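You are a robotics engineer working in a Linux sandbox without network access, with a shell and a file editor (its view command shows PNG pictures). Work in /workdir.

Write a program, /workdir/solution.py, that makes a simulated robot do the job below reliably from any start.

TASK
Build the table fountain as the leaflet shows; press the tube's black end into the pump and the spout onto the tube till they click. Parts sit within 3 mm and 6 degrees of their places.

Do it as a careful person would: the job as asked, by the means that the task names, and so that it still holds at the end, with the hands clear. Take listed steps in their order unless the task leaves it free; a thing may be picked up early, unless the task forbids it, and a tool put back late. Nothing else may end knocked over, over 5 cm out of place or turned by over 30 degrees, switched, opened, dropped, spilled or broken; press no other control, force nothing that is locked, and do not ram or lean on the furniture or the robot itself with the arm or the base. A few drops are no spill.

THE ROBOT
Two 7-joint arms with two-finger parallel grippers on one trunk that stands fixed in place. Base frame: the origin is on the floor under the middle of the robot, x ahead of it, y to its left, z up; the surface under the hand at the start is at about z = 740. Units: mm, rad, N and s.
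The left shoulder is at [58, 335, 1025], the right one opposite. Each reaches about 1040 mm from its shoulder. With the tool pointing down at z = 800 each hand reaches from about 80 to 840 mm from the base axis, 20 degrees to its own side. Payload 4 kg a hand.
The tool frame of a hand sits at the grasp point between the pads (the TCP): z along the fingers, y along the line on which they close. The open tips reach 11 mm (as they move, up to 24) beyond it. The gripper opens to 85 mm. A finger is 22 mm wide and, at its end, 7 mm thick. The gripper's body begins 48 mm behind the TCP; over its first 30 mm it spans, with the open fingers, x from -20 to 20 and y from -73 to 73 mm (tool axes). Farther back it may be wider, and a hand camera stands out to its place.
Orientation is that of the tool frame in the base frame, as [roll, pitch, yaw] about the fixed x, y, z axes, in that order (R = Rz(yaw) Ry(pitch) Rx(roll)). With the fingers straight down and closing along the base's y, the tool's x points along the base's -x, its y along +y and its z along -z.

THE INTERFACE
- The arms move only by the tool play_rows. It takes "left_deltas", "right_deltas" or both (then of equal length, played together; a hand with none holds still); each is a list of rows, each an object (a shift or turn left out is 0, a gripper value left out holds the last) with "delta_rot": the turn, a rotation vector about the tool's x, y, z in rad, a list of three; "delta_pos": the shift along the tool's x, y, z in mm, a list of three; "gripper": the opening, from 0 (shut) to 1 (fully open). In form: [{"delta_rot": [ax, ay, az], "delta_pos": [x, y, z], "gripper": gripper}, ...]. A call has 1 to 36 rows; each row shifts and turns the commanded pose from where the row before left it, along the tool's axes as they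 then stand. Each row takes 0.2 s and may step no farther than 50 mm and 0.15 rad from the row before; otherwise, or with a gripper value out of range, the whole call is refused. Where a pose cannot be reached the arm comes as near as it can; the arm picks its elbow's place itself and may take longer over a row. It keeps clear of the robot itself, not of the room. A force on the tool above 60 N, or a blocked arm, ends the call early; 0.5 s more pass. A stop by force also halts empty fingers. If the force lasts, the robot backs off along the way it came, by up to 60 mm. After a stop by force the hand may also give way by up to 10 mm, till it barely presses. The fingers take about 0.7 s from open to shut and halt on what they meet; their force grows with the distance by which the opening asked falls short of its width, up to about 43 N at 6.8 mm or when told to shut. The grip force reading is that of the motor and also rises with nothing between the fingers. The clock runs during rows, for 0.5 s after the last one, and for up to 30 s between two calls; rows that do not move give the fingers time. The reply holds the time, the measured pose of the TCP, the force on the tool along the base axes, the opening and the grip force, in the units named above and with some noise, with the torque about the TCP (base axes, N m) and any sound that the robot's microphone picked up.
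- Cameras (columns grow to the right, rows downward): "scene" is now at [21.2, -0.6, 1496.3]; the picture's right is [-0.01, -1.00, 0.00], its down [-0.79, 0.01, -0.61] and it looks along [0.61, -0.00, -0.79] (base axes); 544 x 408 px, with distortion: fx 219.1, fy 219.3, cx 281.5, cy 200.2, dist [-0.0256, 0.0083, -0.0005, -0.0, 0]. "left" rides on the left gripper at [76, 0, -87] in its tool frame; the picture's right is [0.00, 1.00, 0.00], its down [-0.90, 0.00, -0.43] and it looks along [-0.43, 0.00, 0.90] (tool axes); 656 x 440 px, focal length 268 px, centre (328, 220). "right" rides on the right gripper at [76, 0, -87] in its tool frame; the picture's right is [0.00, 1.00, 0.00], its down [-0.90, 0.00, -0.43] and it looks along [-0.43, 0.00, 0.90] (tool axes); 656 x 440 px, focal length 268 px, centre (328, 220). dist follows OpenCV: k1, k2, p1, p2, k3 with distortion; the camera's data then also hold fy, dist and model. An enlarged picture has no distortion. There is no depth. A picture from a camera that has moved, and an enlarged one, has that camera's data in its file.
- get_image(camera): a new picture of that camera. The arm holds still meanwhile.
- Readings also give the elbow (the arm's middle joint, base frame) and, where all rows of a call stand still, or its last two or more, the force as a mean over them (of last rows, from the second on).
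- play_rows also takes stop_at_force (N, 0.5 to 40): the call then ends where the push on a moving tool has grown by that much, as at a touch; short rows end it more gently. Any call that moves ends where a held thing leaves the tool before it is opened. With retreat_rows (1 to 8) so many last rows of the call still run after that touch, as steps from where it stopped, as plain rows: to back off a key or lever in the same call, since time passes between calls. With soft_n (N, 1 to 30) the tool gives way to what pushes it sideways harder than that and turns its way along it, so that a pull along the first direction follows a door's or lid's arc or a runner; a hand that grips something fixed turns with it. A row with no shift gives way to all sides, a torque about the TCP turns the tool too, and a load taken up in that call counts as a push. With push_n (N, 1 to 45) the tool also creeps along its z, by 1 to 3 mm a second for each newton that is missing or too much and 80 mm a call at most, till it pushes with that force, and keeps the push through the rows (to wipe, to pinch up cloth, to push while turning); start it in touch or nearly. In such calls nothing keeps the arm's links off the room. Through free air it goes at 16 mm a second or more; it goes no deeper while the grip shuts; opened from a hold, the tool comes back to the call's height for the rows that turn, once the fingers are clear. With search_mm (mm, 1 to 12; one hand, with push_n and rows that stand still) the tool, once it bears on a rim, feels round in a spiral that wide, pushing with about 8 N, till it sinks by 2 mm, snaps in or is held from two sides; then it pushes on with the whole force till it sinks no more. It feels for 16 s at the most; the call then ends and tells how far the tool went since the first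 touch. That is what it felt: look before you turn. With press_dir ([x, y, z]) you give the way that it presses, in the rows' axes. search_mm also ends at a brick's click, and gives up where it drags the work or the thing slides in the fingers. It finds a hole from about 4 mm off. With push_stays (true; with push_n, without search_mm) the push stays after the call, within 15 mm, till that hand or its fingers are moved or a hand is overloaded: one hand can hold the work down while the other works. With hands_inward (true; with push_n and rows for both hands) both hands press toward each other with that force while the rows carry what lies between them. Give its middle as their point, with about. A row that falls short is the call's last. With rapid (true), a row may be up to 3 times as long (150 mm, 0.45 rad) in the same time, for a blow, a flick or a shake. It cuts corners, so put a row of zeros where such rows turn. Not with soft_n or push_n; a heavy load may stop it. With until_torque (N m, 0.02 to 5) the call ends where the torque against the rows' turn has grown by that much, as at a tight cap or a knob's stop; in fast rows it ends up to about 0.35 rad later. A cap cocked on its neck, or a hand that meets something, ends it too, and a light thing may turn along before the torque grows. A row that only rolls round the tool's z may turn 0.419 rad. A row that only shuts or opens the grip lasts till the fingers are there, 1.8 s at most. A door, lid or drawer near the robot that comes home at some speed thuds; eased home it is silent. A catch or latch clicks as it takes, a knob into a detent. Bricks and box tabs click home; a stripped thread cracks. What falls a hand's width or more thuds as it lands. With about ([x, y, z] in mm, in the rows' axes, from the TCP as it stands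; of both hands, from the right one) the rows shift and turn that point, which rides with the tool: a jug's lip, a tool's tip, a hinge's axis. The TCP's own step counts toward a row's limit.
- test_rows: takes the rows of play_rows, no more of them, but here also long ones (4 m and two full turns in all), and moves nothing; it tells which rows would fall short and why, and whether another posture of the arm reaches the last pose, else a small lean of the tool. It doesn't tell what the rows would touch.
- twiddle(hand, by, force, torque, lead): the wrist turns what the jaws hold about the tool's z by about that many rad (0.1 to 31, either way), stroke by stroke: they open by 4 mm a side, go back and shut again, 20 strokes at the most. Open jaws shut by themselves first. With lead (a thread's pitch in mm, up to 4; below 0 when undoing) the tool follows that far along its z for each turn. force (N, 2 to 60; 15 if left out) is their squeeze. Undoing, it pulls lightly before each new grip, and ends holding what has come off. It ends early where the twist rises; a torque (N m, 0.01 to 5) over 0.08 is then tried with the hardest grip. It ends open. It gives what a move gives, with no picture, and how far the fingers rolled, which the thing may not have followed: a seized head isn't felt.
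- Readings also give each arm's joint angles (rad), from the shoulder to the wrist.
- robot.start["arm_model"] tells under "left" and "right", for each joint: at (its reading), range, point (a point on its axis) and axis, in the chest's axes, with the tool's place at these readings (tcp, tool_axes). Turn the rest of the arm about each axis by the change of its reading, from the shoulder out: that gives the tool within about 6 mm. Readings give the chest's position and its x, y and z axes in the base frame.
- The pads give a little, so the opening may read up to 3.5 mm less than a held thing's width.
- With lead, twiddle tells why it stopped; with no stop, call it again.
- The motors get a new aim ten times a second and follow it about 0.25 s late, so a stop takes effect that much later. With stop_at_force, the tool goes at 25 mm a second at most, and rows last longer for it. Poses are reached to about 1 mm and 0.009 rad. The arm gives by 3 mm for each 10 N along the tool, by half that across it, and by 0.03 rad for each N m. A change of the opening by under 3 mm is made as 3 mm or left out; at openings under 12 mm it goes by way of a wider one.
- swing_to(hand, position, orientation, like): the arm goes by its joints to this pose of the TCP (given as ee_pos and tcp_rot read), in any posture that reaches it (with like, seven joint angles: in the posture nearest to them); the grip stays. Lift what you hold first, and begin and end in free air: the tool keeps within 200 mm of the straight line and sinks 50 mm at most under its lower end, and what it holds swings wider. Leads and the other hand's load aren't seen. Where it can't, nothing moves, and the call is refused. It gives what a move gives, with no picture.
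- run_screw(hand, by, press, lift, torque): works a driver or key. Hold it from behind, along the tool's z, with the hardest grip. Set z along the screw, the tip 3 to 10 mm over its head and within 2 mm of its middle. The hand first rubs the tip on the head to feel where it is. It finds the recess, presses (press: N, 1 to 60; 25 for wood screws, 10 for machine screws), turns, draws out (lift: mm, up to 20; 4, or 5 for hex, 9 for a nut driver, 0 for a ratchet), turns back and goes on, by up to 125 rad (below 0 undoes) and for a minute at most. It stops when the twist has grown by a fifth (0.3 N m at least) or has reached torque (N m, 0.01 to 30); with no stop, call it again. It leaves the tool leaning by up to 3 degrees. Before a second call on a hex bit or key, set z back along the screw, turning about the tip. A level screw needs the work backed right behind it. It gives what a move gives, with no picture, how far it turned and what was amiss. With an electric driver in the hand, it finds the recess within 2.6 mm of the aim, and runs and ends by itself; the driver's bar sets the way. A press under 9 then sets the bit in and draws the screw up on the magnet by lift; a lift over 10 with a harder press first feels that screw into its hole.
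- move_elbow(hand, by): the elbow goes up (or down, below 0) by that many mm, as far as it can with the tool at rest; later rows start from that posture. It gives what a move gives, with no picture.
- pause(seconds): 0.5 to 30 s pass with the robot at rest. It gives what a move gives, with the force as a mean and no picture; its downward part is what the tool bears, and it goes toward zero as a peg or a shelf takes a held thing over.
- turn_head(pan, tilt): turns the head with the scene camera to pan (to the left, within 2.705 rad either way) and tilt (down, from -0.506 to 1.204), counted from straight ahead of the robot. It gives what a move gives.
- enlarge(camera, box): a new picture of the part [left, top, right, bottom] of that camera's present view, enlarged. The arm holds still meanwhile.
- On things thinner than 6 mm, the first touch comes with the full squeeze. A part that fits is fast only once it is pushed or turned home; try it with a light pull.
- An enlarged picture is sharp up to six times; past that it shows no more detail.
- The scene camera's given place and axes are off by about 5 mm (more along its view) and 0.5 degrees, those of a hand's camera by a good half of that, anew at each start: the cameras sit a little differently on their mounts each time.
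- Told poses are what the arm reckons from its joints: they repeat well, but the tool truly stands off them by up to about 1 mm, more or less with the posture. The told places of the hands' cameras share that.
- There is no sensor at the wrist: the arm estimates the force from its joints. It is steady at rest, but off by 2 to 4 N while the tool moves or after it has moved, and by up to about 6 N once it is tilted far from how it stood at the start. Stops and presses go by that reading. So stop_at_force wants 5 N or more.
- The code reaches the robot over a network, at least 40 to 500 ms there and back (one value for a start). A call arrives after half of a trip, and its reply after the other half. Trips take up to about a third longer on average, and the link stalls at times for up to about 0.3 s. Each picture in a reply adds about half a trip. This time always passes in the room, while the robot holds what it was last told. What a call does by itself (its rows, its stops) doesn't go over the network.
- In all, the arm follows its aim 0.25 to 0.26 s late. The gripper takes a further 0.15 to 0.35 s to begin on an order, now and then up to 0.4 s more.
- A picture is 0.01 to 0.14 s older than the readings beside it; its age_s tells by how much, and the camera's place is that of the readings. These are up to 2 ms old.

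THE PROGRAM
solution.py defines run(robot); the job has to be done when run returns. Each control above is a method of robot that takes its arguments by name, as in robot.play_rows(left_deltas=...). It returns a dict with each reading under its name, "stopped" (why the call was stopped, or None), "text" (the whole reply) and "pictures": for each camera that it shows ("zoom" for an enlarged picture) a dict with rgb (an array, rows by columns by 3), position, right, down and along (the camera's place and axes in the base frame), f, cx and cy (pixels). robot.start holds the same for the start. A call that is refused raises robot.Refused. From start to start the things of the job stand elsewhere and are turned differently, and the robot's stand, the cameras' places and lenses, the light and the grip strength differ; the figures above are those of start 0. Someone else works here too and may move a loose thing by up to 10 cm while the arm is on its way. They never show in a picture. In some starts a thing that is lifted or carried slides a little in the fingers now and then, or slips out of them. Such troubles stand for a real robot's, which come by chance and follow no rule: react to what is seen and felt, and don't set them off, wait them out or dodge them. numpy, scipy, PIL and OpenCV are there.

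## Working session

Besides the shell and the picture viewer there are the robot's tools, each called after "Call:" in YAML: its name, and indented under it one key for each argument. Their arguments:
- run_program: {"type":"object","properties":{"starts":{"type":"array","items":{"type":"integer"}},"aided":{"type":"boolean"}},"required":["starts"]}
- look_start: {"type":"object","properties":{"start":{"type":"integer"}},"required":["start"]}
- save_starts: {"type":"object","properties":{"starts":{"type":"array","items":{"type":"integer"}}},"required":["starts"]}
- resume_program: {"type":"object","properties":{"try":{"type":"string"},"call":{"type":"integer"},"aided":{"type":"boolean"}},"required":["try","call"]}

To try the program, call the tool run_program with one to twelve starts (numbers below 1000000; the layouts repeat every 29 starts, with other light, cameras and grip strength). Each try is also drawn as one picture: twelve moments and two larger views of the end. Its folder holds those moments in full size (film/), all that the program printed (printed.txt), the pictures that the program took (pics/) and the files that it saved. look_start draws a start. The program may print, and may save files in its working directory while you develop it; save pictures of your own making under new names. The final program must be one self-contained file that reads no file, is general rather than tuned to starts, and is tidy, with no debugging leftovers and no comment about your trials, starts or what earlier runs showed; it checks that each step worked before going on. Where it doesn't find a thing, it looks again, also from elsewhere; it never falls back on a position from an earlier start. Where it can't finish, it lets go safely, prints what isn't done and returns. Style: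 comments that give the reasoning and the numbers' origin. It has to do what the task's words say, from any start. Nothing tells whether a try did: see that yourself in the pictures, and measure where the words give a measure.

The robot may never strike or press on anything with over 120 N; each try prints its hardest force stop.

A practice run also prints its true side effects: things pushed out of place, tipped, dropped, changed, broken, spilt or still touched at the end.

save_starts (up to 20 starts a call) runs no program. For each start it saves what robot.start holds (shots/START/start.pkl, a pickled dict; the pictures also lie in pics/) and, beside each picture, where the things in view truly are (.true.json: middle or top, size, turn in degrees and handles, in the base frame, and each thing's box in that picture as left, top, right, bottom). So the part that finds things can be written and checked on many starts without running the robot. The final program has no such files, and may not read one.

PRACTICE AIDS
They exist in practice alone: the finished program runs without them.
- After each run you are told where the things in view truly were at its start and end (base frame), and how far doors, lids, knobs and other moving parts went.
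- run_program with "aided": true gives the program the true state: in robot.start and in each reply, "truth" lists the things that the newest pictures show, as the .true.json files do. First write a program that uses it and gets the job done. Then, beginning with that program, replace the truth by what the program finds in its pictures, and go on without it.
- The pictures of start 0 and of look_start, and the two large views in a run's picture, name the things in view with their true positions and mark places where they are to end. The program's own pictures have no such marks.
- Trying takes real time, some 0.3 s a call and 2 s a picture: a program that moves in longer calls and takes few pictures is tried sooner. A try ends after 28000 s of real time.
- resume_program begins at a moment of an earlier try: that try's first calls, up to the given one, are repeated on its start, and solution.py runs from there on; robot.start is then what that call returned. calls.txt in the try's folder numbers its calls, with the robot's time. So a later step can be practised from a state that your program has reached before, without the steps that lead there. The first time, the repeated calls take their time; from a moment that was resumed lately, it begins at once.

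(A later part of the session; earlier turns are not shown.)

View /tmp/c.png

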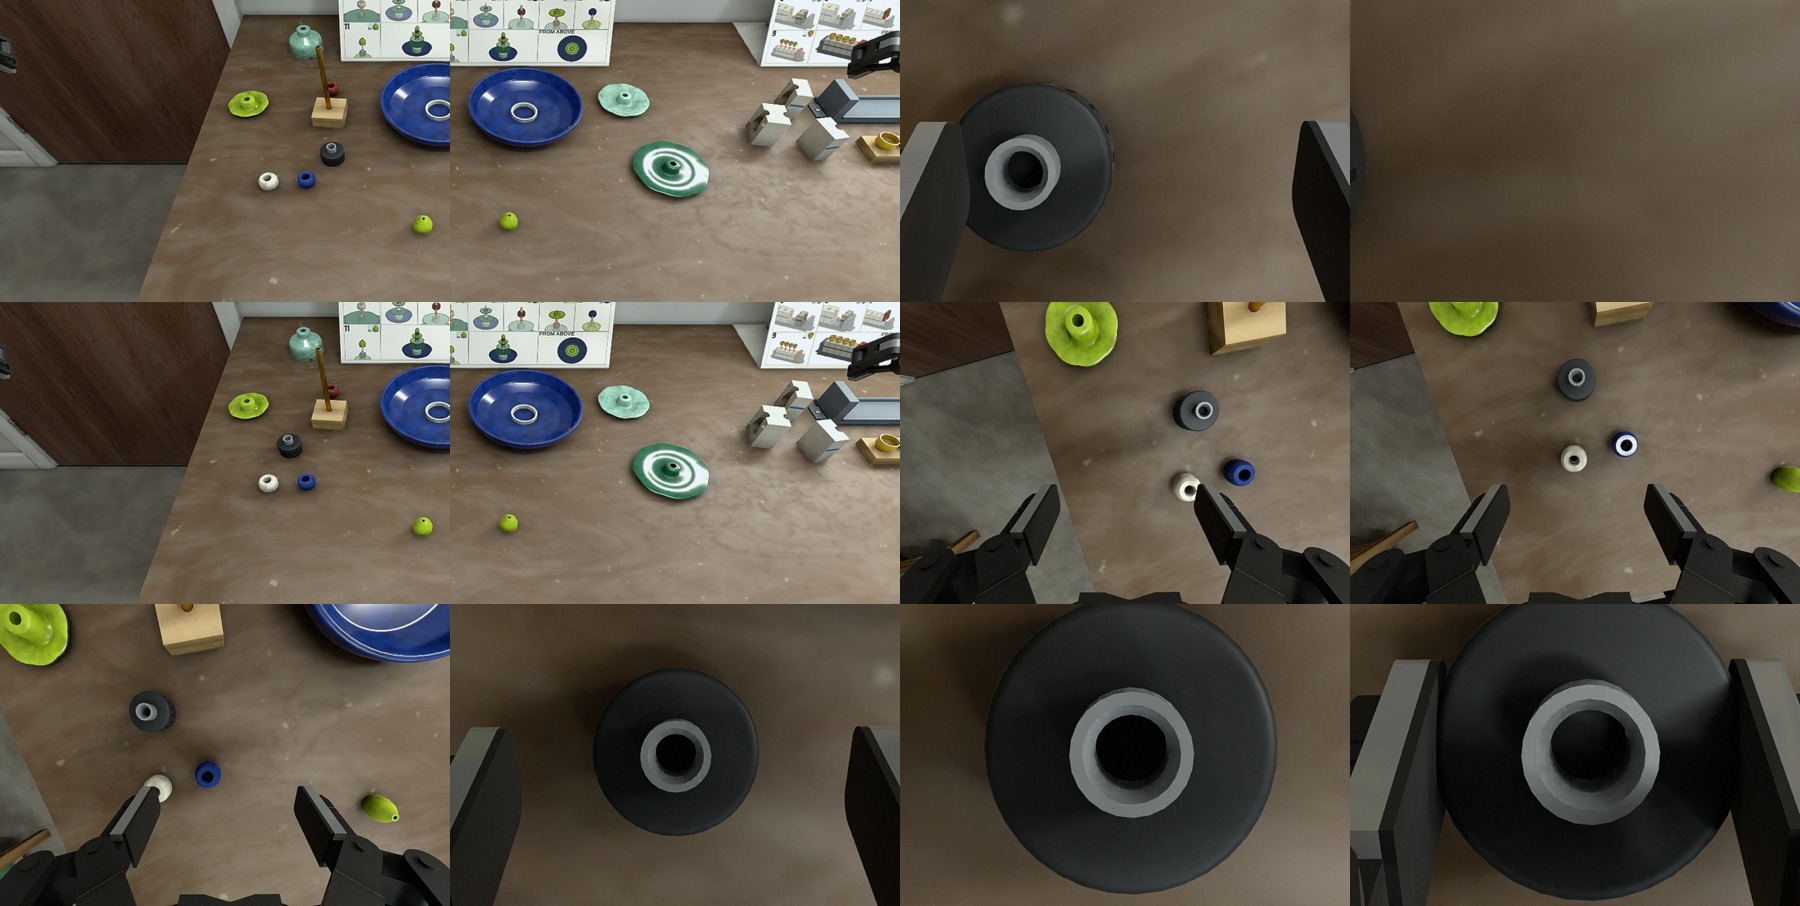

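Call:
run_program:
  starts: [22,49,50,51,52,53,54,55,56,57]
  aided: true

```text
start 22: the program ran to its end; ended at 516 s after 298 calls; force stops 0; side effects: none; picture: runs/025_start22/film.png
truly, at the start (base frame, mm): cordless fountain pump middle [515.0, -97.0, 761.0], turned -128.0 degrees; pump cover middle [550.0, 315.0, 774.0], turned 138.0 degrees; large fountain dish middle [565.0, -260.0, 753.0], turned -179.0 degrees; white glazed bead middle [644.0, 445.0, 752.0], turned 146.0 degrees; middle fountain dish middle [746.0, -263.0, 753.0], turned -122.0 degrees; brown glazed bead middle [736.0, 288.0, 752.0], turned 85.0 degrees; small fountain dish middle [779.0, 211.0, 753.0], turned -86.0 degrees; blue glazed bead middle [619.0, 200.0, 752.0], turned -112.0 degrees; brass riser tube middle [669.0, 282.0, 847.0], turned 93.0 degrees; bud spout middle [514.0, 89.0, 758.0], turned -122.0 degrees
truly, at the end (base frame, mm): pump cover middle [682.0, 20.0, 783.0], turned 84.0 degrees; large fountain dish middle [681.0, 20.0, 830.0], turned -138.0 degrees; white glazed bead middle [680.0, 21.0, 855.0], turned 109.0 degrees; middle fountain dish middle [681.0, 21.0, 880.0], turned -98.0 degrees; small fountain dish middle [680.0, 20.0, 930.0], turned -102.0 degrees; blue glazed bead middle [680.0, 20.0, 955.0], turned -136.0 degrees; brass riser tube middle [681.0, 20.0, 880.0], turned 73.0 degrees; bud spout middle [681.0, 20.0, 988.0], turned -124.0 degrees; keyed mould end middle [580.0, -551.0, 779.0], turned -80.0 degrees; middle mould piece middle [620.0, -458.0, 779.0], turned 80.0 degrees; slip funnel middle [575.0, -675.0, 769.0], turned -90.0 degrees; socketed mould end middle [700.0, -545.0, 779.0], turned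 -102.0 degrees
The fountain is built.

start 49: the program ran to its end; ended at 574 s after 269 calls; force stops 0; side effects: none; picture: runs/025_start49/film.png
truly, at the start (base frame, mm): cordless fountain pump middle [454.0, 306.0, 761.0], turned 34.0 degrees; pump cover middle [377.0, -33.0, 774.0], turned -160.0 degrees; large fountain dish middle [527.0, -330.0, 753.0], turned -10.0 degrees; white glazed bead middle [672.0, 303.0, 752.0], turned -97.0 degrees; middle fountain dish middle [711.0, -306.0, 753.0], turned 164.0 degrees; brown glazed bead middle [593.0, 318.0, 752.0], turned -147.0 degrees; small fountain dish middle [655.0, 102.0, 753.0], turned -102.0 degrees; blue glazed bead middle [569.0, 130.0, 752.0], turned -143.0 degrees; brass riser tube middle [769.0, 191.0, 847.0], turned 78.0 degrees; bud spout middle [435.0, -191.0, 758.0], turned -8.0 degrees; fountain basin middle [630.0, -80.0, 765.0], turned -90.0 degrees; tube block middle [769.0, 191.0, 757.0], turned -102.0 degrees; middle mould piece middle [570.0, -558.0, 779.0], turned 80.0 degrees
truly, at the end (base frame, mm): cordless fountain pump middle [630.0, -79.0, 770.0], turned 40.0 degrees; pump cover middle [631.0, -81.0, 783.0], turned -100.0 degrees; large fountain dish middle [630.0, -79.0, 830.0], turned -44.0 degrees; white glazed bead middle [631.0, -80.0, 855.0], turned -142.0 degrees; middle fountain dish middle [630.0, -80.0, 880.0], turned -177.0 degrees; brown glazed bead middle [631.0, -80.0, 905.0], turned 178.0 degrees; small fountain dish middle [631.0, -80.0, 930.0], turned -117.0 degrees; blue glazed bead middle [631.0, -80.0, 955.0], turned -158.0 degrees; brass riser tube middle [630.0, -79.0, 880.0], turned 27.0 degrees; bud spout middle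 [630.0, -80.0, 988.0], turned -5.0 degrees; middle mould piece middle [570.0, -558.0, 779.0], turned 80.0 degrees; keyed mould end middle [531.0, -651.0, 779.0], turned -80.0 degrees; socketed mould end middle [650.0, -645.0, 779.0], turned -102.0 degrees
truly, parts that move: door lever turns from 0 (shut) to 40 (open) degrees: -0 at the start, -0 to -0 on the way, -0 at the end
The fountain is built.

start 50: the program ran to its end; ended at 495 s after 280 calls; force stops 0; side effects: none; picture: runs/025_start50/film.png
truly, at the start (base frame, mm): cordless fountain pump middle [556.0, 123.0, 761.0], turned -108.0 degrees; pump cover middle [901.0, 213.0, 774.0], turned 20.0 degrees; large fountain dish middle [525.0, -351.0, 753.0], turned -92.0 degrees; white glazed bead middle [493.0, 230.0, 752.0], turned -26.0 degrees; middle fountain dish middle [725.0, -299.0, 753.0], turned -105.0 degrees; brown glazed bead middle [746.0, 142.0, 752.0], turned 68.0 degrees; small fountain dish middle [701.0, 307.0, 753.0], turned 1.0 degrees; blue glazed bead middle [496.0, 164.0, 752.0], turned -93.0 degrees; brass riser tube middle [668.0, 137.0, 847.0], turned 86.0 degrees; bud spout middle [399.0, -39.0, 758.0], turned 82.0 degrees; tube block middle [668.0, 137.0, 757.0], turned -94.0 degrees; fountain basin middle [680.0, -80.0, 765.0], turned -90.0 degrees; middle mould piece middle [620.0, -558.0, 779.0], turned 80.0 degrees
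truly, at the end (base frame, mm): cordless fountain pump middle [681.0, -80.0, 770.0], turned -118.0 degrees; pump cover middle [680.0, -80.0, 783.0], turned -10.0 degrees; large fountain dish middle [681.0, -80.0, 830.0], turned -44.0 degrees; white glazed bead middle [680.0, -80.0, 855.0], turned 25.0 degrees; middle fountain dish middle [680.0, -80.0, 880.0], turned -89.0 degrees; brown glazed bead middle [681.0, -81.0, 905.0], turned 87.0 degrees; small fountain dish middle [680.0, -81.0, 930.0], turned -29.0 degrees; blue glazed bead middle [681.0, -80.0, 955.0], turned -105.0 degrees; brass riser tube middle [681.0, -80.0, 880.0], turned 70.0 degrees; bud spout middle [681.0, -80.0, 988.0], turned 95.0 degrees; middle mould piece middle [620.0, -558.0, 779.0], turned 80.0 degrees; keyed mould end middle [581.0, -651.0, 779.0], turned -80.0 degrees
truly, parts that move: door lever turns from 0 (shut) to 40 (open) degrees: -0 at the start, -0 to -0 on the way, -0 at the end
The fountain is built.

start 51: the program ran to its end; ended at 495 s after 303 calls; force stops 0; side effects: none; picture: runs/025_start51/film.png
truly, at the start (base frame, mm): cordless fountain pump middle [515.0, -97.0, 761.0], turned -128.0 degrees; pump cover middle [550.0, 315.0, 774.0], turned 138.0 degrees; large fountain dish middle [565.0, -260.0, 753.0], turned -179.0 degrees; white glazed bead middle [644.0, 445.0, 752.0], turned 146.0 degrees; middle fountain dish middle [746.0, -263.0, 753.0], turned -122.0 degrees; brown glazed bead middle [736.0, 288.0, 752.0], turned 85.0 degrees; small fountain dish middle [779.0, 211.0, 753.0], turned -86.0 degrees; blue glazed bead middle [619.0, 200.0, 752.0], turned -112.0 degrees; brass riser tube middle [669.0, 282.0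, 847.0], turned 93.0 degrees; bud spout middle [514.0, 89.0, 758.0], turned -122.0 degrees; tube block middle [669.0, 282.0, 757.0], turned -87.0 degrees; fountain basin middle [680.0, 20.0, 765.0], turned -90.0 degrees
truly, at the end (base frame, mm): cordless fountain pump middle [680.0, 20.0, 770.0], turned -125.0 degrees; pump cover middle [679.0, 20.0, 783.0], turned 139.0 degrees; large fountain dish middle [680.0, 20.0, 830.0], turned 152.0 degrees; white glazed bead middle [680.0, 19.0, 855.0], turned 109.0 degrees; middle fountain dish middle [681.0, 19.0, 880.0], turned -99.0 degrees; brown glazed bead middle [680.0, 19.0, 905.0], turned 51.0 degrees; small fountain dish middle [681.0, 19.0, 930.0], turned -99.0 degrees; blue glazed bead middle [681.0, 19.0, 955.0], turned -134.0 degrees; brass riser tube middle [680.0, 20.0, 880.0], turned 72.0 degrees; bud spout middle [680.0, 20.0, 988.0], turned -121.0 degrees; keyed mould end middle [580.0, -551.0, 779.0], turned -80.0 degrees; middle mould piece middle [620.0, -458.0, 779.0], turned 80.0 degrees; slip funnel middle [575.0, -675.0, 769.0], turned -90.0 degrees; socketed mould end middle [700.0, -545.0, 779.0], turned -102.0 degrees
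The fountain is built.

start 52: the program ran to its end; ended at 491 s after 297 calls; force stops 0; side effects: none; picture: runs/025_start52/film.png
truly, at the start (base frame, mm): cordless fountain pump middle [641.0, 370.0, 761.0], turned 122.0 degrees; pump cover middle [506.0, 356.0, 774.0], turned 89.0 degrees; large fountain dish middle [477.0, -259.0, 753.0], turned -153.0 degrees; white glazed bead middle [638.0, 278.0, 752.0], turned -157.0 degrees; middle fountain dish middle [684.0, -239.0, 753.0], turned -95.0 degrees; brown glazed bead middle [375.0, 213.0, 752.0], turned -80.0 degrees; small fountain dish middle [729.0, 194.0, 753.0], turned -62.0 degrees; blue glazed bead middle [456.0, -27.0, 752.0], turned 153.0 degrees; brass riser tube middle [838.0, 245.0, 847.0], turned 115.0 degrees; bud spout middle [606.0, 155.0, 758.0], turned 8.0 degrees; fountain basin middle [680.0, -30.0, 765.0], turned -90.0 degrees
truly, at the end (base frame, mm): cordless fountain pump middle [681.0, -30.0, 770.0], turned 89.0 degrees; pump cover middle [681.0, -29.0, 783.0], turned 17.0 degrees; large fountain dish middle [680.0, -30.0, 830.0], turned -129.0 degrees; white glazed bead middle [681.0, -29.0, 855.0], turned 179.0 degrees; middle fountain dish middle [680.0, -30.0, 880.0], turned -79.0 degrees; brown glazed bead middle [681.0, -29.0, 905.0], turned -123.0 degrees; small fountain dish middle [681.0, -30.0, 930.0], turned -81.0 degrees; blue glazed bead middle [680.0, -30.0, 955.0], turned 140.0 degrees; brass riser tube middle [681.0, -30.0, 880.0], turned 91.0 degrees; bud spout middle [681.0, -30.0, 988.0], turned -31.0 degrees; keyed mould end middle [581.0, -601.0, 779.0], turned -80.0 degrees; middle mould piece middle [620.0, -508.0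, 779.0], turned 80.0 degrees
truly, parts that move: door lever turns from 0 (shut) to 40 (open) degrees: -0 at the start, -0 to -0 on the way, -0 at the end
spout: it does not stand where it seemed to
The fountain is built.

start 53: the program ran to its end; ended at 662 s after 325 calls; force stops 0; side effects: none; picture: runs/025_start53/film.png
truly, at the start (base frame, mm): cordless fountain pump middle [438.0, -118.0, 761.0], turned -154.0 degrees; pump cover middle [521.0, 289.0, 774.0], turned 176.0 degrees; large fountain dish middle [478.0, -427.0, 753.0], turned -92.0 degrees; white glazed bead middle [613.0, 139.0, 752.0], turned -65.0 degrees; middle fountain dish middle [651.0, -340.0, 753.0], turned -51.0 degrees; brown glazed bead middle [738.0, 263.0, 752.0], turned -39.0 degrees; small fountain dish middle [620.0, 35.0, 753.0], turned -121.0 degrees; blue glazed bead middle [479.0, 58.0, 752.0], turned -134.0 degrees; brass riser tube middle [747.0, 168.0, 847.0], turned 88.0 degrees; bud spout middle [397.0, -205.0, 758.0], turned -44.0 degrees; fountain basin middle [630.0, -130.0, 765.0], turned -90.0 degrees; middle mould piece middle [571.0, -608.0, 779.0], turned 80.0 degrees
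truly, at the end (base frame, mm): cordless fountain pump middle [630.0, -130.0, 770.0], turned -151.0 degrees; pump cover middle [631.0, -129.0, 783.0], turned -164.0 degrees; large fountain dish middle [630.0, -130.0, 830.0], turned -113.0 degrees; white glazed bead middle [631.0, -129.0, 855.0], turned -78.0 degrees; middle fountain dish middle [631.0, -130.0, 880.0], turned -33.0 degrees; brown glazed bead middle [631.0, -129.0, 905.0], turned -74.0 degrees; small fountain dish middle [631.0, -130.0, 930.0], turned -106.0 degrees; blue glazed bead middle [630.0, -130.0, 955.0], turned 77.0 degrees; brass riser tube middle [630.0, -130.0, 880.0], turned 39.0 degrees; bud spout middle [630.0, -130.0, 988.0], turned -16.0 degrees; middle mould piece middle [571.0, -608.0, 779.0], turned 80.0 degrees; keyed mould end middle [531.0, -701.0, 779.0], turned -80.0 degrees
truly, parts that move: door lever turns from 0 (shut) to 40 (open) degrees: -0 at the start, -0 to -0 on the way, -0 at the end
blue bead: stopped in row 4 (left hand): the held thing left the tool; the commanded pose is now the measured one
blue bead: the grip is not as wide as the part
The fountain is built.

start 54: the program ran to its end; ended at 551 s after 302 calls; force stops 0; side effects: none; picture: runs/025_start54/film.png
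truly, at the start (base frame, mm): cordless fountain pump middle [441.0, 248.0, 761.0], turned -45.0 degrees; pump cover middle [438.0, 387.0, 774.0], turned 149.0 degrees; large fountain dish middle [580.0, -142.0, 753.0], turned -91.0 degrees; white glazed bead middle [573.0, 472.0, 752.0], turned -35.0 degrees; middle fountain dish middle [735.0, -105.0, 753.0], turned -90.0 degrees; brown glazed bead middle [789.0, 333.0, 752.0], turned -51.0 degrees; small fountain dish middle [706.0, 251.0, 753.0], turned -96.0 degrees; blue glazed bead middle [705.0, 335.0, 752.0], turned 97.0 degrees; brass riser tube middle [581.0, 335.0, 847.0], turned 61.0 degrees; bud spout middle [460.0, -137.0, 758.0], turned -157.0 degrees; tube block middle [581.0, 335.0, 757.0], turned -119.0 degrees; fountain basin middle [630.0, 70.0, 765.0], turned -90.0 degrees
truly, at the end (base frame, mm): cordless fountain pump middle [630.0, 71.0, 770.0], turned -96.0 degrees; pump cover middle [630.0, 72.0, 783.0], turned 39.0 degrees; large fountain dish middle [631.0, 70.0, 830.0], turned -76.0 degrees; white glazed bead middle [630.0, 70.0, 855.0], turned -86.0 degrees; middle fountain dish middle [630.0, 70.0, 880.0], turned -81.0 degrees; brown glazed bead middle [631.0, 71.0, 905.0], turned -85.0 degrees; small fountain dish middle [630.0, 70.0, 930.0], turned -103.0 degrees; blue glazed bead middle [630.0, 71.0, 955.0], turned 74.0 degrees; brass riser tube middle [630.0, 71.0, 880.0], turned 29.0 degrees; bud spout middle [630.0, 71.0, 988.0], turned -128.0 degrees; keyed mould end middle [530.0, -502.0, 779.0], turned -80.0 degrees; middle mould piece middle [570.0, -408.0, 779.0], turned 80.0 degrees; slip funnel middle [525.0, -625.0, 769.0], turned -90.0 degrees; socketed mould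 end middle [650.0, -495.0, 779.0], turned -102.0 degrees; slip funnel middle [525.0, -671.0, 769.0], turned -90.0 degrees; tube block middle [581.0, 335.0, 757.0], turned -119.0 degrees
The fountain is built.

start 55: the program ran to its end; ended at 845 s after 438 calls; force stops 0; side effects: none; picture: runs/025_start55/film.png
truly, at the start (base frame, mm): cordless fountain pump middle [557.0, 201.0, 761.0], turned -151.0 degrees; pump cover middle [399.0, -83.0, 774.0], turned 27.0 degrees; large fountain dish middle [595.0, -305.0, 753.0], turned -90.0 degrees; white glazed bead middle [561.0, 294.0, 752.0], turned 85.0 degrees; middle fountain dish middle [735.0, -255.0, 753.0], turned -90.0 degrees; brown glazed bead middle [600.0, 108.0, 752.0], turned 146.0 degrees; small fountain dish middle [750.0, 70.0, 753.0], turned -90.0 degrees; blue glazed bead middle [790.0, 250.0, 752.0], turned -30.0 degrees; brass riser tube middle [680.0, 169.0, 847.0], turned 115.0 degrees; bud spout middle [465.0, -300.0, 758.0], turned 103.0 degrees; fountain basin middle [630.0, -80.0, 765.0], turned -90.0 degrees; tube block middle [680.0, 169.0, 757.0], turned -65.0 degrees; middle mould piece middle [570.0, -558.0, 779.0], turned 80.0 degrees
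truly, at the end (base frame, mm): cordless fountain pump middle [631.0, -79.0, 770.0], turned -173.0 degrees; pump cover middle [632.0, -79.0, 783.0], turned 81.0 degrees; large fountain dish middle [631.0, -77.0, 830.0], turned -40.0 degrees; white glazed bead middle [631.0, -77.0, 855.0], turned 111.0 degrees; middle fountain dish middle [632.0, -77.0, 880.0], turned -83.0 degrees; brown glazed bead middle [632.0, -77.0, 905.0], turned 133.0 degrees; small fountain dish middle [632.0, -76.0, 930.0], turned -87.0 degrees; blue glazed bead middle [632.0, -76.0, 955.0], turned -60.0 degrees; brass riser tube middle [631.0, -78.0, 880.0], turned 70.0 degrees; bud spout middle [632.0, -76.0, 988.0], turned 129.0 degrees; middle mould piece middle [570.0, -558.0, 779.0], turned 80.0 degrees; keyed mould end middle [531.0, -651.0, 779.0], turned -80.0 degrees; socketed mould end middle [650.0, -645.0, 779.0], turned -102.0 degrees
truly, parts that move: door lever turns from 0 (shut) to 40 (open) degrees: -0 at the start, -0 to -0 on the way, -0 at the end
white bead: the tube is not where it was
white bead: the left arm fell short
white bead: the tube is not where it was
white bead: the tube is not where it was
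white bead: the tube is not where it was
The fountain is built.

start 56: the program ran to its end; ended at 474 s after 272 calls; force stops 0; side effects: none; picture: runs/025_start56/film.png
truly, at the start (base frame, mm): cordless fountain pump middle [345.0, 143.0, 761.0], turned 116.0 degrees; pump cover middle [617.0, 180.0, 774.0], turned -115.0 degrees; large fountain dish middle [572.0, -311.0, 753.0], turned -75.0 degrees; white glazed bead middle [579.0, 355.0, 752.0], turned -83.0 degrees; middle fountain dish middle [731.0, -222.0, 753.0], turned -94.0 degrees; brown glazed bead middle [427.0, 124.0, 752.0], turned -139.0 degrees; small fountain dish middle [734.0, 158.0, 753.0], turned -104.0 degrees; blue glazed bead middle [491.0, 201.0, 752.0], turned 119.0 degrees; brass riser tube middle [721.0, 280.0, 847.0], turned 104.0 degrees; bud spout middle [456.0, 60.0, 758.0], turned 99.0 degrees; tube block middle [721.0, 280.0, 757.0], turned -76.0 degrees; fountain basin middle [630.0, -30.0, 765.0], turned -90.0 degrees
truly, at the end (base frame, mm): cordless fountain pump middle [631.0, -30.0, 770.0], turned 95.0 degrees; pump cover middle [632.0, -30.0, 783.0], turned -132.0 degrees; large fountain dish middle [631.0, -29.0, 830.0], turned -100.0 degrees; white glazed bead middle [632.0, -30.0, 855.0], turned -100.0 degrees; middle fountain dish middle [631.0, -29.0, 880.0], turned -76.0 degrees; brown glazed bead middle [631.0, -30.0, 905.0], turned -70.0 degrees; small fountain dish middle [630.0, -30.0, 930.0], turned -122.0 degrees; blue glazed bead middle [631.0, -30.0, 955.0], turned 113.0 degrees; brass riser tube middle [631.0, -30.0, 880.0], turned 76.0 degrees; bud spout middle [631.0, -30.0, 988.0], turned 101.0 degrees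; middle mould piece middle [570.0, -508.0, 779.0], turned 80.0 degrees; keyed mould end middle [531.0, -601.0, 779.0], turned -80.0 degrees; socketed mould end middle [650.0, -595.0, 779.0], turned -102.0 degrees; slip funnel middle [525.0, -725.0, 769.0], turned -90.0 degrees
The fountain is built.

start 57: the program ran to its end; ended at 566 s after 295 calls; force stops 0; side effects: none; picture: runs/025_start57/film.png
truly, at the start (base frame, mm): cordless fountain pump middle [514.0, 155.0, 761.0], turned 13.0 degrees; pump cover middle [637.0, 184.0, 774.0], turned -89.0 degrees; large fountain dish middle [595.0, -255.0, 753.0], turned -90.0 degrees; white glazed bead middle [418.0, 132.0, 752.0], turned 82.0 degrees; middle fountain dish middle [735.0, -205.0, 753.0], turned -90.0 degrees; brown glazed bead middle [471.0, 229.0, 752.0], turned -139.0 degrees; small fountain dish middle [750.0, 120.0, 753.0], turned -90.0 degrees; blue glazed bead middle [634.0, 303.0, 752.0], turned -153.0 degrees; brass riser tube middle [752.0, 219.0, 847.0], turned 79.0 degrees; bud spout middle [471.0, -227.0, 758.0], turned -51.0 degrees; fountain basin middle [630.0, -30.0, 765.0], turned -90.0 degrees; tube block middle [752.0, 219.0, 757.0], turned -101.0 degrees
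truly, at the end (base frame, mm): cordless fountain pump middle [631.0, -30.0, 770.0], turned 0.0 degrees; pump cover middle [632.0, -30.0, 783.0], turned -102.0 degrees; large fountain dish middle [631.0, -29.0, 830.0], turned -70.0 degrees; white glazed bead middle [630.0, -29.0, 855.0], turned 59.0 degrees; middle fountain dish middle [630.0, -29.0, 880.0], turned -92.0 degrees; brown glazed bead middle [630.0, -29.0, 905.0], turned -153.0 degrees; small fountain dish middle [631.0, -30.0, 930.0], turned -145.0 degrees; blue glazed bead middle [631.0, -30.0, 955.0], turned 178.0 degrees; brass riser tube middle [631.0, -30.0, 880.0], turned 55.0 degrees; bud spout middle [631.0, -30.0, 988.0], turned -7.0 degrees; middle mould piece middle [570.0, -508.0, 779.0], turned 80.0 degrees; keyed mould end middle [531.0, -601.0, 779.0], turned -80.0 degrees; socketed mould end middle [650.0, -595.0, 779.0], turned -102.0 degrees; slip funnel middle [525.0, -725.0, 769.0], turned -90.0 degrees
small dish: it is not seen in the hand
The fountain is built.
```

```bash
cd /workdir; awk '/^== large dish/{p=1} /^== middle dish/{p=0} p' runs/025_start55/log.txt | grep -vE "^  find (block|tube|cover|small|middle|brown|blue|spout|pump)|lie costs" | cut -c1-190 | head -130
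```

```text
== large dish 0
    l go [ 420.  480. 1120.] [15. 30.] err [-0.2  1.1  0.5] F [ 1.3 -1.1 -1.3] w 50.7 t 244.7 q [ 1.1 -0.6  0.9  1.9  0.7  1.1 -0.6]
    swung 0.48177504287184725 [-0.44 -0.18  0.04  1.91 -0.13  0.9   0.28] 249.6
  find basin 0.49 [629. -79.] TRUE [630.0, -80.0] z [740.0, 790.0] tilt 0
  find large dish 0.72 [ 592. -310.] TRUE [595.0, -305.0] z [740.0, 766.0] tilt 0
  find white bead 0.93 [560. 304.] TRUE [561.0, 294.0] z [740.0, 764.0] tilt 0
  plan right az -27 tilt 52 end [620. -84. 852.] [24. 52.] slack 20 clear 30 cost 2.3
    r go [ 582.2 -304.9  824.7] [-27.  52.] err [-0.1 -0.8  0.6] F [3.  0.8 0.4] w 48.4 t 257.7 q [-0.   0.9 -0.6  2.2  2.1  1.2 -2.7]
  sight#28 large dish score 0.98 share 1.00 [ 594.71 -304.57  766.  ] dz 0.8 TRUE [595.0, -305.0] z [740.0, 766.0] tilt 0
    r go [ 584.9 -299.5  824.7] [-27.  52.] err [ 0.3 -0.4 -0.3] F [2.1 0.4 0.3] w 47.9 t 259.4 q [-0.   0.9 -0.7  2.2  2.1  1.2 -2.7]
  sight#29 large dish score 0.95 share 1.00 [ 594.79 -304.59  766.  ] dz 1.3 TRUE [595.0, -305.0] z [740.0, 766.0] tilt 0
    r go [ 584.9 -299.5  774.7] [-27.  52.] err [0.4 0.4 0.4] F [2.7 0.8 0.6] w 48.4 t 262.7 q [-0.   1.1 -0.6  2.2  2.2  1.3 -2.8]
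    grip 0 26.3 32.6 F [3.  1.1 1.1]
  sight#30 large dish score 0.88 share 1.00 [ 594.93 -304.62  766.  ] dz 1.4 TRUE [595.0, -305.0] z [740.0, 766.0] tilt 0
  held change [-0.12  0.13  1.38] tcp [ 585.2 -299.3  775.2]
    r go [ 585.2 -299.3 1080. ] [-27.  52.] err [-1.2  0.6 -1.2] F [ 2.1  0.6 -1.9] w 26.3 t 267.9 q [-0.3  0.3 -0.9  1.9  1.4  1.  -1.8]
    r go [ 583.7 -185.9 1039.8] [24. 52.] err [ 0.7 -0.4  1.1] F [ 1.4 -0.9 -1. ] w 26.3 t 271.8 q [-0.3  0.2 -0.5  2.1  1.2 -0.1 -1. ]
  sight#31 tube score 0.78 share 1.00 [630.42 -79.5  981.  ] dz 1.1 TRUE [631.0, -80.0] z [779.0, 981.0] tilt 0
    r go [ 519.4  -42.4 1039.8] [24. 52.] err [-0.3  0.7 -1.1] F [ 0.4  0.8 -2. ] w 26.3 t 275.0 q [ 1.4  0.2  0.9  2.2  0.1 -0.  -0.3]
  sight#32 tube score 0.89 share 1.00 [630.72 -80.43 981.  ] dz 0.4 TRUE [631.0, -80.0] z [779.0, 981.0] tilt 0
  mouth [629.99 -80.23 981.99] 0.4966271210018931 TRUE [631.0, -80.0] z [779.0, 981.0] tilt 0
  sight#33 large dish score 0.70 share 0.96 [ 528.78  -37.19 1030.88] dz 0.5 TRUE [529.0, -37.0] z [1003.0, 1030.0] tilt 0
  held change [-0.32  0.33  0.47] tcp [ 519.1  -41.7 1038.7]
    r go [ 620.4  -84.7 1027.3] [24. 52.] err [-0.9  0.  -0.1] F [ 1.5  1.  -2. ] w 26.3 t 278.0 q [ 0.4  0.3  0.   2.   0.4 -0.1 -0.3]
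    r go [ 620.4  -84.7 1027.3] [24. 52.] err [ 0.2 -0.5 -0.3] F [ 1.   1.8 -3.6] w 26.3 t 279.0 q [ 0.4  0.3  0.   2.   0.4 -0.1 -0.3]
  lean [ 0.15 -0.79]
    TEXT ["stopped in row 20 (right hand): the force on the tool changed by as much as was asked; the commanded pose now lies on the row's line, as far along as "]
    r go [620.2 -83.9 836.3] [24. 52.] err [ 0.7  1.8 15.6] F [-0.8  1.1  0.2] w 26.3 t 287.4 q [ 0.6  0.7  0.2  2.1  0.2 -0.6 -0.3]
  seat 1.6 TRUE [529.0, -37.0] z [1003.0, 1030.0] tilt 0
    grip 48 47.9 0.0 F [0.1 1.  0. ]
    r go [ 579.8 -100.5 1080. ] [24. 52.] err [-0.7  0.   0.4] F [1.3 0.9 1.1] w 47.9 t 291.4 q [ 0.3  0.1 -0.2  2.   0.3  0.1 -0.3]
== white bead 0
    r go [ 420. -480. 1120.] [-15.  30.] err [ 0.9 -0.1 -1.8] F [ 2.9  1.7 -0.1] w 47.9 t 294.7 q [-0.3 -0.2  0.2  1.9 -0.1  0.9  0.2]
  find basin 0.43 [582.67 -74.  ] TRUE [630.0, -80.0] z [740.0, 790.0] tilt 0
  find white bead 0.93 [560. 304.] TRUE [561.0, 294.0] z [740.0, 764.0] tilt 0
  plan left az 26 tilt 52 end [574. -67. 869.] [-38.  52.] slack 20 clear 30 cost 2.2
    l go [550.1 299.1 816.4] [26. 52.] err [ 0.9  0.3 -0.7] F [ 1.  -1.3 -1.3] w 50.7 t 301.1 q [-2.1 -1.1 -2.1  2.3  0.1 -0.4 -1.2]
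  sight#34 white bead score 0.72 share 0.96 [559.4  293.79 764.  ] dz -0.6 TRUE [561.0, 294.0] z [740.0, 764.0] tilt 0
    l go [549.5 288.9 816.4] [26. 52.] err [-0.  -0.4  0.9] F [ 1.5 -1.1  0.2] w 50.7 t 302.7 q [-2.  -1.1 -2.1  2.3  0.1 -0.4 -1.2]
  sight#35 white bead score 0.63 share 1.00 [559.44 293.5  764.  ] dz -0.6 TRUE [561.0, 294.0] z [740.0, 764.0] tilt 0
    l go [549.5 288.9 766.4] [26. 52.] err [-0.1  0.5  0.1] F [ 1.2 -1.3  0.1] w 50.7 t 306.1 q [-2.  -1.2 -2.2  2.3 -0.  -0.5 -1.2]
    grip 0 32.8 32.5 F [ 1.3 -1.3  0.2]
  sight#36 white bead score 0.81 share 1.00 [559.35 294.22 764.  ] dz -0.6 TRUE [560.0, 294.0] z [740.0, 764.0] tilt 0
  held change [ 0.09  0.5  -0.6 ] tcp [549.4 289.5 766.4]
    l go [ 549.4  289.5 1080. ] [27. 52.] err [-0.8  0.5  0.5] F [ 3.  -1.8 -2.3] w 32.8 t 311.2 q [-1.6 -0.4 -1.6  2.   0.3  0.4 -1. ]
    l go [ 507.1  -69.7 1033. ] [-38.  52.] err [ 0.6 -0.1 -0.5] F [ 1.8 -0.4 -1.4] w 32.8 t 314.6 q [-2.4 -0.3 -3.1  2.  -0.1 -0.   0.1]
  sight#37 tube score 0.45 share 0.72 [566.43 -68.01 981.  ] dz 15.8 TRUE [631.0, -77.0] z [779.0, 982.0] tilt 1
    l go [ 560.6   -1.2 1033. ] [-38.  52.] err [-0.1  0.1 -0.1] F [ 2.3 -1.2 -2.5] w 32.8 t 318.1 q [-2.6 -0.3 -3.   2.   1.4 -0.2 -1.3]
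  sight#38 tube score 0.44 share 0.54 [596.17 -66.56 981.  ] dz -27.4 TRUE [631.0, -77.0] z [779.0, 982.0] tilt 1
    grip 0 32.8 32.9 F [ 2.5 -0.9 -2.4]
    l go [ 560.7   -0.1 1080. ] [-38.  52.] err [ 0.  -0.7  0.2] F [ 3.  -0.5 -2.5] w 32.8 t 321.2 q [-2.5 -0.2 -2.9  1.9  2.1 -0.3 -2. ]
    l go [549.3 289.1 797. ] [26. 52.] err [-1.8  0.6 -1.4] F [ 2.7 -0.7 -1.6] w 32.5 t 326.0 q [-1.8 -1.5 -1.7  2.3  0.8 -0.7 -2.3]
    l go [549.3 289.1 797. ] [26. 52.] err [ 0.8 -1.2  0.7] F [ 1.9 -0.7 -2.8] w 32.5 t 327.0 q [-1.8 -1.5 -1.7  2.3  0.8 -0.7 -2.2]
    l go [549.3 289.1 797. ] [26. 52.] err [-0.2  0.9  0.5] F [ 2.3 -0.9 -2.6] w 32.5 t 328.0 q [-1.8 -1.5 -1.7  2.3  0.8 -0.7 -2.2]
    TEXT ["stopped in row 5 (left hand): the force on the tool changed by as much as was asked; the commanded pose now lies on the row's line, as far along as th"]
    l go [549.3 289.1 757. ] [26. 52.] err [-0.4 -0.3  9.7] F [ 2.2 -1.   0.8] w 32.5 t 330.5 q [-1.8 -1.6 -1.8  2.3  0.8 -0.7 -2.3]
    grip 52 52.4 0.0 F [ 2.3 -0.7  0.3]
    l go [ 548.9  288.8 1080. ] [27. 52.] err [0.5 0.6 0.8] F [ 2.1  0.1 -1.4] w 52.4 t 334.9 q [-1.7 -0.9 -1.2  2.   2.  -0.7 -2.8]
    grip 52 52.4 0.0 F [ 2.   0.  -1.2]
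TROUBLE the tube is not where it was TRUE [570.0, -8.0] z [1006.0, 1030.0] tilt 0
== white bead 1
    l go [ 420.  480. 1120.] [15. 30.] err [-0.9  0.1 -0.6] F [ 2.   1.1 -0.2] w 52.4 t 338.2 q [-1.8 -0.3 -0.9  1.9  2.5 -1.1 -2.4]
    swung 0.23458960699776643 [-0.46 -0.17  0.02  1.91 -0.13  0.9   0.27] 348.5
  find basin 0.20 [ 607.08 -153.54] TRUE [630.0, -80.0] z [740.0, 790.0] tilt 0
  find white bead 0.88 [558. 304.] TRUE [559.0, 294.0] z [740.0, 764.0] tilt 0
  places [[556.0, 302.0], [679.0, -0.0], [563.0, -713.0]] TRUE [559.0, 294.0] z [740.0, 764.0] tilt 0
    l go [ 503.2  380.6 1080. ] [-4. 15.] err [-0.9  0.3 -0.1] F [-0.1 -0.9  0.2] w 85.1 t 352.6 q [-0.3  0.1 -0.1  1.6 -0.   1.1  0.2]
    l go [503.2 380.6 858.7] [-4. 15.] err [-0.3 -1.8 -0.3] F [-0.2 -0.4  0.4] w 85.1 t 355.4 q [-0.2  0.4 -0.1  2.  -0.   0.4  0.2]
    l go [466.3 308.  869.5] [-4. 15.] err [-0.3  0.5  0.7] F [ 1.2 -0.9  0.2] w 85.1 t 357.4 q [ 0.   0.3 -0.   2.2  0.   0.4 -0. ]
    l go [493.1 231.2 858.7] [-4. 15.] err [ 0.1 -0.1 -0.5] F [ 0.6  1.3 -0.3] w 85.1 t 359.4 q [ 0.3  0.4  0.   2.1  0.1  0.4 -0.3]
  inspected [555.62 301.7  740.  ] TRUE [559.0, 294.0] z [740.0, 764.0] tilt 0
  sight#39 white bead score 0.66 share 0.97 [558.82 293.54 764.  ] dz -0.3 TRUE [559.0, 294.0] z [740.0, 764.0] tilt 0
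    l go [ 420.  480. 1120.] [15. 30.] err [-0.7  0.  -0.8] F [ 2.1  0.3 -0.8] w 85.1 t 364.9 q [-0.  -0.2  0.4  1.9 -0.   0.9  0.2]
  plan left az -35 tilt 52 end [ 599. -146.  869.] [-42.  52.] slack 20 clear 30 cost 2.2
    l go [549.7 299.1 816.4] [-35.  52.] err [1.9 2.2 0.3] F [ 0.9 -1.2 -1.1] w 52.4 t 370.4 q [ 2.  -1.3  2.   2.3 -0.4 -0.5  1.7]
    l go [549.7 299.1 816.4] [-35.  52.] err [-0.1 -0.1 -0.4] F [ 0.5 -0.4 -1.5] w 52.4 t 371.4 q [ 2.  -1.3  2.   2.3 -0.4 -0.5  1.7]
  sight#40 white bead score 0.80 share 0.92 [558.22 293.81 764.  ] dz -0.2 TRUE [559.0, 294.0] z [740.0, 764.0] tilt 0
    l go [549.2 300.1 816.4] [-35.  52.] err [-0.2  0.1  0.4] F [ 0.  -0.8 -1.4] w 52.4 t 373.2 q [ 2.  -1.3  2.   2.3 -0.4 -0.5  1.7]
  sight#41 white bead score 0.72 share 0.96 [558.43 293.87 764.  ] dz -0.2 TRUE [559.0, 294.0] z [740.0, 764.0] tilt 0
    l go [549.2 300.1 766.4] [-35.  52.] err [-0.6  0.1 -0.2] F [ 2.5 -2.  -0.6] w 52.4 t 376.5 q [ 2.  -1.4  2.1  2.3 -0.3 -0.5  1.8]
    grip 0 32.8 32.8 F [ 2.3 -1.8 -1.9]
  sight#42 white bead score 0.78 share 0.92 [558.34 293.65 764.  ] dz 0.3 TRUE [559.0, 294.0] z [740.0, 764.0] tilt 0
  held change [ 0.05 -0.12  0.3 ] tcp [548.4 300.4 766.4]
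    l go [ 548.4  300.4 1080. ] [-35.  52.] err [-0.3 -0.1  0.1] F [ 1.8 -1.  -1.9] w 32.8 t 381.6 q [ 1.6 -0.3  1.7  2.1 -0.7  0.5  1.4]
    TEXT ['left hand out of reach, approached as far as the arm can: row 12 (row 12: joint 1 at its end (1 is at the shoulder); short by 14.0 mm and 0.0 rad)']
    l go [ 530.9 -144.1 1032. ] [-42.  52.] err [ 1.5 14.3 50.5] F [ 0.6  0.5 -0.7] w 32.8 t 387.2 q [ 3.1 -0.8  1.7  1.8  1.7  0.9 -1.3]
    grip 0 32.8 33.1 F [ 0.9  0.2 -0.9]
    l go [548.2 300.6 796. ] [-35.  52.] err [ 0.1 -0.8  0.4] F [-0.1  0.3 -2.2] w 32.8 t 392.9 q [ 1.9 -1.7  1.7  2.3  2.3  0.8 -0.7]
    TEXT ["stopped in row 5 (left hand): the force on the tool changed by as much as was asked; the commanded pose now lies on the row's line, as far along as th"]
    l go [548.2 300.6 756. ] [-35.  52.] err [ 0.7  0.1 10.4] F [ 1.1 -0.3  0.3] w 32.8 t 395.3 q [ 1.9 -1.8  1.7  2.3  2.4  0.8 -0.7]
    grip 52 52.1 0.2 F [ 1.2 -0.3 -0.4]
    l go [ 548.9  300.7 1080. ] [-35.  52.] err [ 0.2 -0.8 -1.5] F [ 1.  -1.6 -1.3] w 52.1 t 400.1 q [ 1.8 -1.1  1.1  2.1  1.3  0.9 -0.4]
    grip 52 52.1 0.1 F [ 0.9 -1.4 -1.3]
TROUBLE the left arm fell short TRUE [559.0, 294.0] z [740.0, 764.0] tilt 0
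== white bead 2
    l go [ 420.  480. 1120.] [15. 30.] err [-1.3 -1.1  0.6] F [ 1.  -0.6 -0.4] w 52.1 t 404.7 q [ 1.4 -0.7  0.9  1.9  0.9  1.4 -0.8]
    swung 0.4407230217367557 [-0.45 -0.17  0.03  1.91 -0.14  0.9   0.28] 410.3
  find basin 0.31 [586.   -68.67] TRUE [630.0, -80.0] z [740.0, 790.0] tilt 0
  find white bead 0.88 [558.67 302.67] TRUE [559.0, 294.0] z [740.0, 764.0] tilt 0
  places [[556.0, 302.0], [563.0, -713.0]] TRUE [559.0, 294.0] z [740.0, 764.0] tilt 0
    l go [ 503.5  380.4 1080. ] [-4. 15.] err [0.1 0.8 0.1] F [ 0.7 -0.5 -0.5] w 84.8 t 414.4 q [-0.3  0.1 -0.1  1.6 -0.   1.1  0.2]
    l go [503.5 380.4 858.7] [-4. 15.] err [0.2 0.6 1.3] F [ 0.5 -0.2  0.5] w 84.8 t 416.4 q [-0.2  0.4 -0.1  2.  -0.   0.4  0.2]
    l go [466.5 307.9 869.5] [-4. 15.] err [-0.3  0.6 -1.1] F [ 1.   0.8 -0.6] w 84.8 t 419.2 q [ 0.   0.3 -0.   2.2  0.   0.4  0. ]
    l go [493.4 231.  858.7] [-4. 15.] err [0.2 0.2 0.3] F [-0.3  0.3 -0.4] w 84.8 t 421.1 q [ 0.3  0.4  0.1  2.1  0.1  0.4 -0.3]
  inspected [555.87 301.53 740.  ] TRUE [559.0, 294.0] z [740.0, 764.0] tilt 0
  sight#43 white bead score 0.67 share 0.99 [559.13 293.58 764.  ] dz -0.2 TRUE [559.0, 294.0] z [740.0, 764.0] tilt 0
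    l go [ 420.  480. 1120.] [15. 30.] err [-0.6  1.5 -1.2] F [ 1.9 -0.8 -0.7] w 84.8 t 425.9 q [-0.  -0.2  0.4  1.9 -0.   0.9  0.2]
  plan left az -65 tilt 52 end [577. -62. 869.] [-37.  52.] slack 20 clear 30 cost 2.7
    l go [554.3 302.7 816.4] [-65.  52.] err [ 0.3  1.3 -2.8] F [ 0.9 -0.9  0.9] w 52.1 t 431.6 q [-0.1  0.9  0.6  1.9 -1.5  1.4  2.8]
  sight#44 white bead score 0.79 share 0.90 [559.17 293.83 764.  ] dz 0.4 TRUE [559.0, 294.0] z [740.0, 764.0] tilt 0
    l go [554.5 303.8 816.4] [-65.  52.] err [ 0.3 -0.   0.5] F [ 1.2 -0.4  0.1] w 52.1 t 433.1 q [-0.1  0.9  0.6  1.9 -1.5  1.4  2.8]
  sight#45 white bead score 0.68 share 0.99 [559.04 293.69 764.  ] dz 0.2 TRUE [559.0, 294.0] z [740.0, 764.0] tilt 0
    l go [554.5 303.8 766.4] [-65.  52.] err [-0.2  0.5  0.1] F [ 0.6 -0.9  0.7] w 52.1 t 436.6 q [-0.1  1.   0.5  1.9 -1.5  1.3  2.8]
    grip 0 32.8 32.6 F [ 0.5 -1.5  0. ]
  sight#46 white bead score 0.76 share 0.94 [558.96 293.86 764.  ] dz 0.3 TRUE [559.0, 293.0] z [740.0, 764.0] tilt 0
  held change [-0.23  0.09  0.28] tcp [553.8 304.3 766.9]
    l go [ 553.8  304.3 1080. ] [-65.  52.] err [-0.8 -0.5  0.6] F [ 1.7 -0.5 -2.1] w 32.8 t 441.1 q [ 0.   0.4  0.7  1.7 -1.1  1.5  2.1]
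    l go [ 509.4  -65.5 1032.6] [-37.  52.] err [ 1.2  1.2 -0.1] F [ 1.4 -1.6 -1.3] w 32.8 t 445.1 q [ 0.8  0.3  0.1  2.  -0.9 -0.1  0.9]
  sight#47 tube score 0.49 share 0.58 [603.61 -64.16 981.  ] dz 17.6 TRUE [631.0, -77.0] z [779.0, 982.0] tilt 1
    grip 0 32.8 32.4 F [ 1.6 -1.8 -1.4]
    l go [ 510.5  -64.5 1080. ] [-37.  52.] err [-0.5 -0.6  0.3] F [ 1.4 -2.1 -1. ] w 32.8 t 448.2 q [ 1.4  0.3  0.8  1.9 -0.9  0.2  0.7]
    l go [553.8 304.3 796.6] [-65.  52.] err [-0.1 -0.3 -1.3] F [ 0.  -1.3 -0.7] w 32.8 t 452.9 q [-0.2  1.   0.4  1.9 -1.5  1.3  2.8]
    TEXT ["stopped in row 4 (left hand): the force on the tool changed by as much as was asked; the commanded pose now lies on the row's line, as far along as th"]
    l go [553.8 304.3 756.6] [-65.  52.] err [-0.6  0.3 10.4] F [0.3 0.5 0.4] w 32.8 t 455.4 q [-0.2  1.   0.4  1.9 -1.5  1.3  2.8]
    grip 52 52.9 0.1 F [ 0.5  0.  -0.2]
    l go [ 553.2  304.5 1080. ] [-65.  52.] err [-0.3  0.4  0.6] F [ 1.9 -0.5 -0.1] w 52.9 t 459.6 q [-0.1  0.4  0.6  1.7 -1.1  1.5  2.1]
    grip 52 52.9 0.1 F [ 1.9 -0.5 -0.4]
TROUBLE the tube is not where it was TRUE [521.0, -72.0] z [1006.0, 1030.0] tilt 1
== white bead 3
    l go [ 420.  480. 1120.] [15. 30.] err [-0.2  1.2  0.3] F [ 1.8 -0.2 -0.4] w 52.9 t 464.3 q [-0.2 -0.2  0.3  1.9 -0.1  0.9  0.2]
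```

```bash
cd /workdir; awk '/^== small dish/{p=1} /^== blue bead/{p=0} p' runs/025_start57/log.txt | grep -E "^==|sight|TROUBLE|plan" | cut -c1-190 | head -30; grep -E "mount|resid" runs/025_start55/log.txt
```

```text
== small dish 0
  plan left az 23 tilt 25 end [625. -26. 955.] [-33.  25.] slack 20 clear 20 cost 3.6
  sight#52 small dish score 0.97 share 1.00 [750.39 119.58 766.  ] dz -2.2 TRUE [750.0, 120.0] z [740.0, 766.0] tilt 0
  sight#53 small dish score 0.95 share 1.00 [750.5  119.46 766.  ] dz -0.8 TRUE [750.0, 120.0] z [740.0, 766.0] tilt 0
  sight#54 small dish score 0.49 share 0.57 [751.16 119.21 766.  ] dz -9.7 TRUE [750.0, 120.0] z [740.0, 766.0] tilt 0
TROUBLE it is not seen in the hand TRUE [750.0, 120.0] z [740.0, 766.0] tilt 0
== small dish 1
  plan left az 23 tilt 25 end [625. -26. 955.] [-33.  25.] slack 20 clear 21 cost 3.6
  sight#55 small dish score 0.97 share 1.00 [750.8  118.97 766.  ] dz -2.1 TRUE [750.0, 120.0] z [740.0, 766.0] tilt 0
  sight#56 small dish score 0.96 share 1.00 [750.91 118.95 766.  ] dz -0.5 TRUE [750.0, 120.0] z [740.0, 766.0] tilt 0
  sight#57 small dish score 0.49 share 0.74 [750.79 118.94 766.  ] dz 0.3 TRUE [750.0, 120.0] z [740.0, 766.0] tilt 0
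  sight#58 tube score 0.87 share 0.62 [630.69 -29.72 981.  ] dz 35.2 TRUE [631.0, -30.0] z [779.0, 981.0] tilt 0
  sight#59 tube score 0.96 share 1.00 [631.08 -30.18 981.  ] dz -2.8 TRUE [631.0, -30.0] z [779.0, 981.0] tilt 0
  sight#60 small dish score 0.91 share 1.00 [ 629.95   29.49 1032.21] dz 1.1 TRUE [630.0, 30.0] z [1006.0, 1032.0] tilt 0
  mount [-2.67 -0.62  6.74] [0.23 0.16 0.13] ring [629.51 -79.75] TRUE [630.0, -80.0] z [740.0, 790.0] tilt 0 worst 2.2463299490343744
  resid [-0.9 -0.2  2.2  0.8  0.5  0.4] [[0.2, 0.4, -0.0, 0.5], [0.2, -0.1, 0.0, 0.1], [0.1, 0.2, -0.0, -0.7], [-0.9, 0.3, -0.0, -0.3], [0.4, -0.8, -0.0, -0.5]]
  mount [-0.87  0.08 -2.19] [-0.02 -0.17  0.1 ] ring [629.83 -79.44] TRUE [630.0, -80.0] z [740.0, 790.0] tilt 0 worst 0.7293836705034701
  resid [-0.3  0.  -0.7 -0.1 -0.6  0.3] [[-0.1, -0.1, -0.0, 0.5], [0.2, -0.1, 0.0, -0.1], [0.3, 0.1, 0.0, -0.1], [-0.3, -0.2, -0.0, -0.4], [-0.1, 0.2, 0.0, -0.2]]
```

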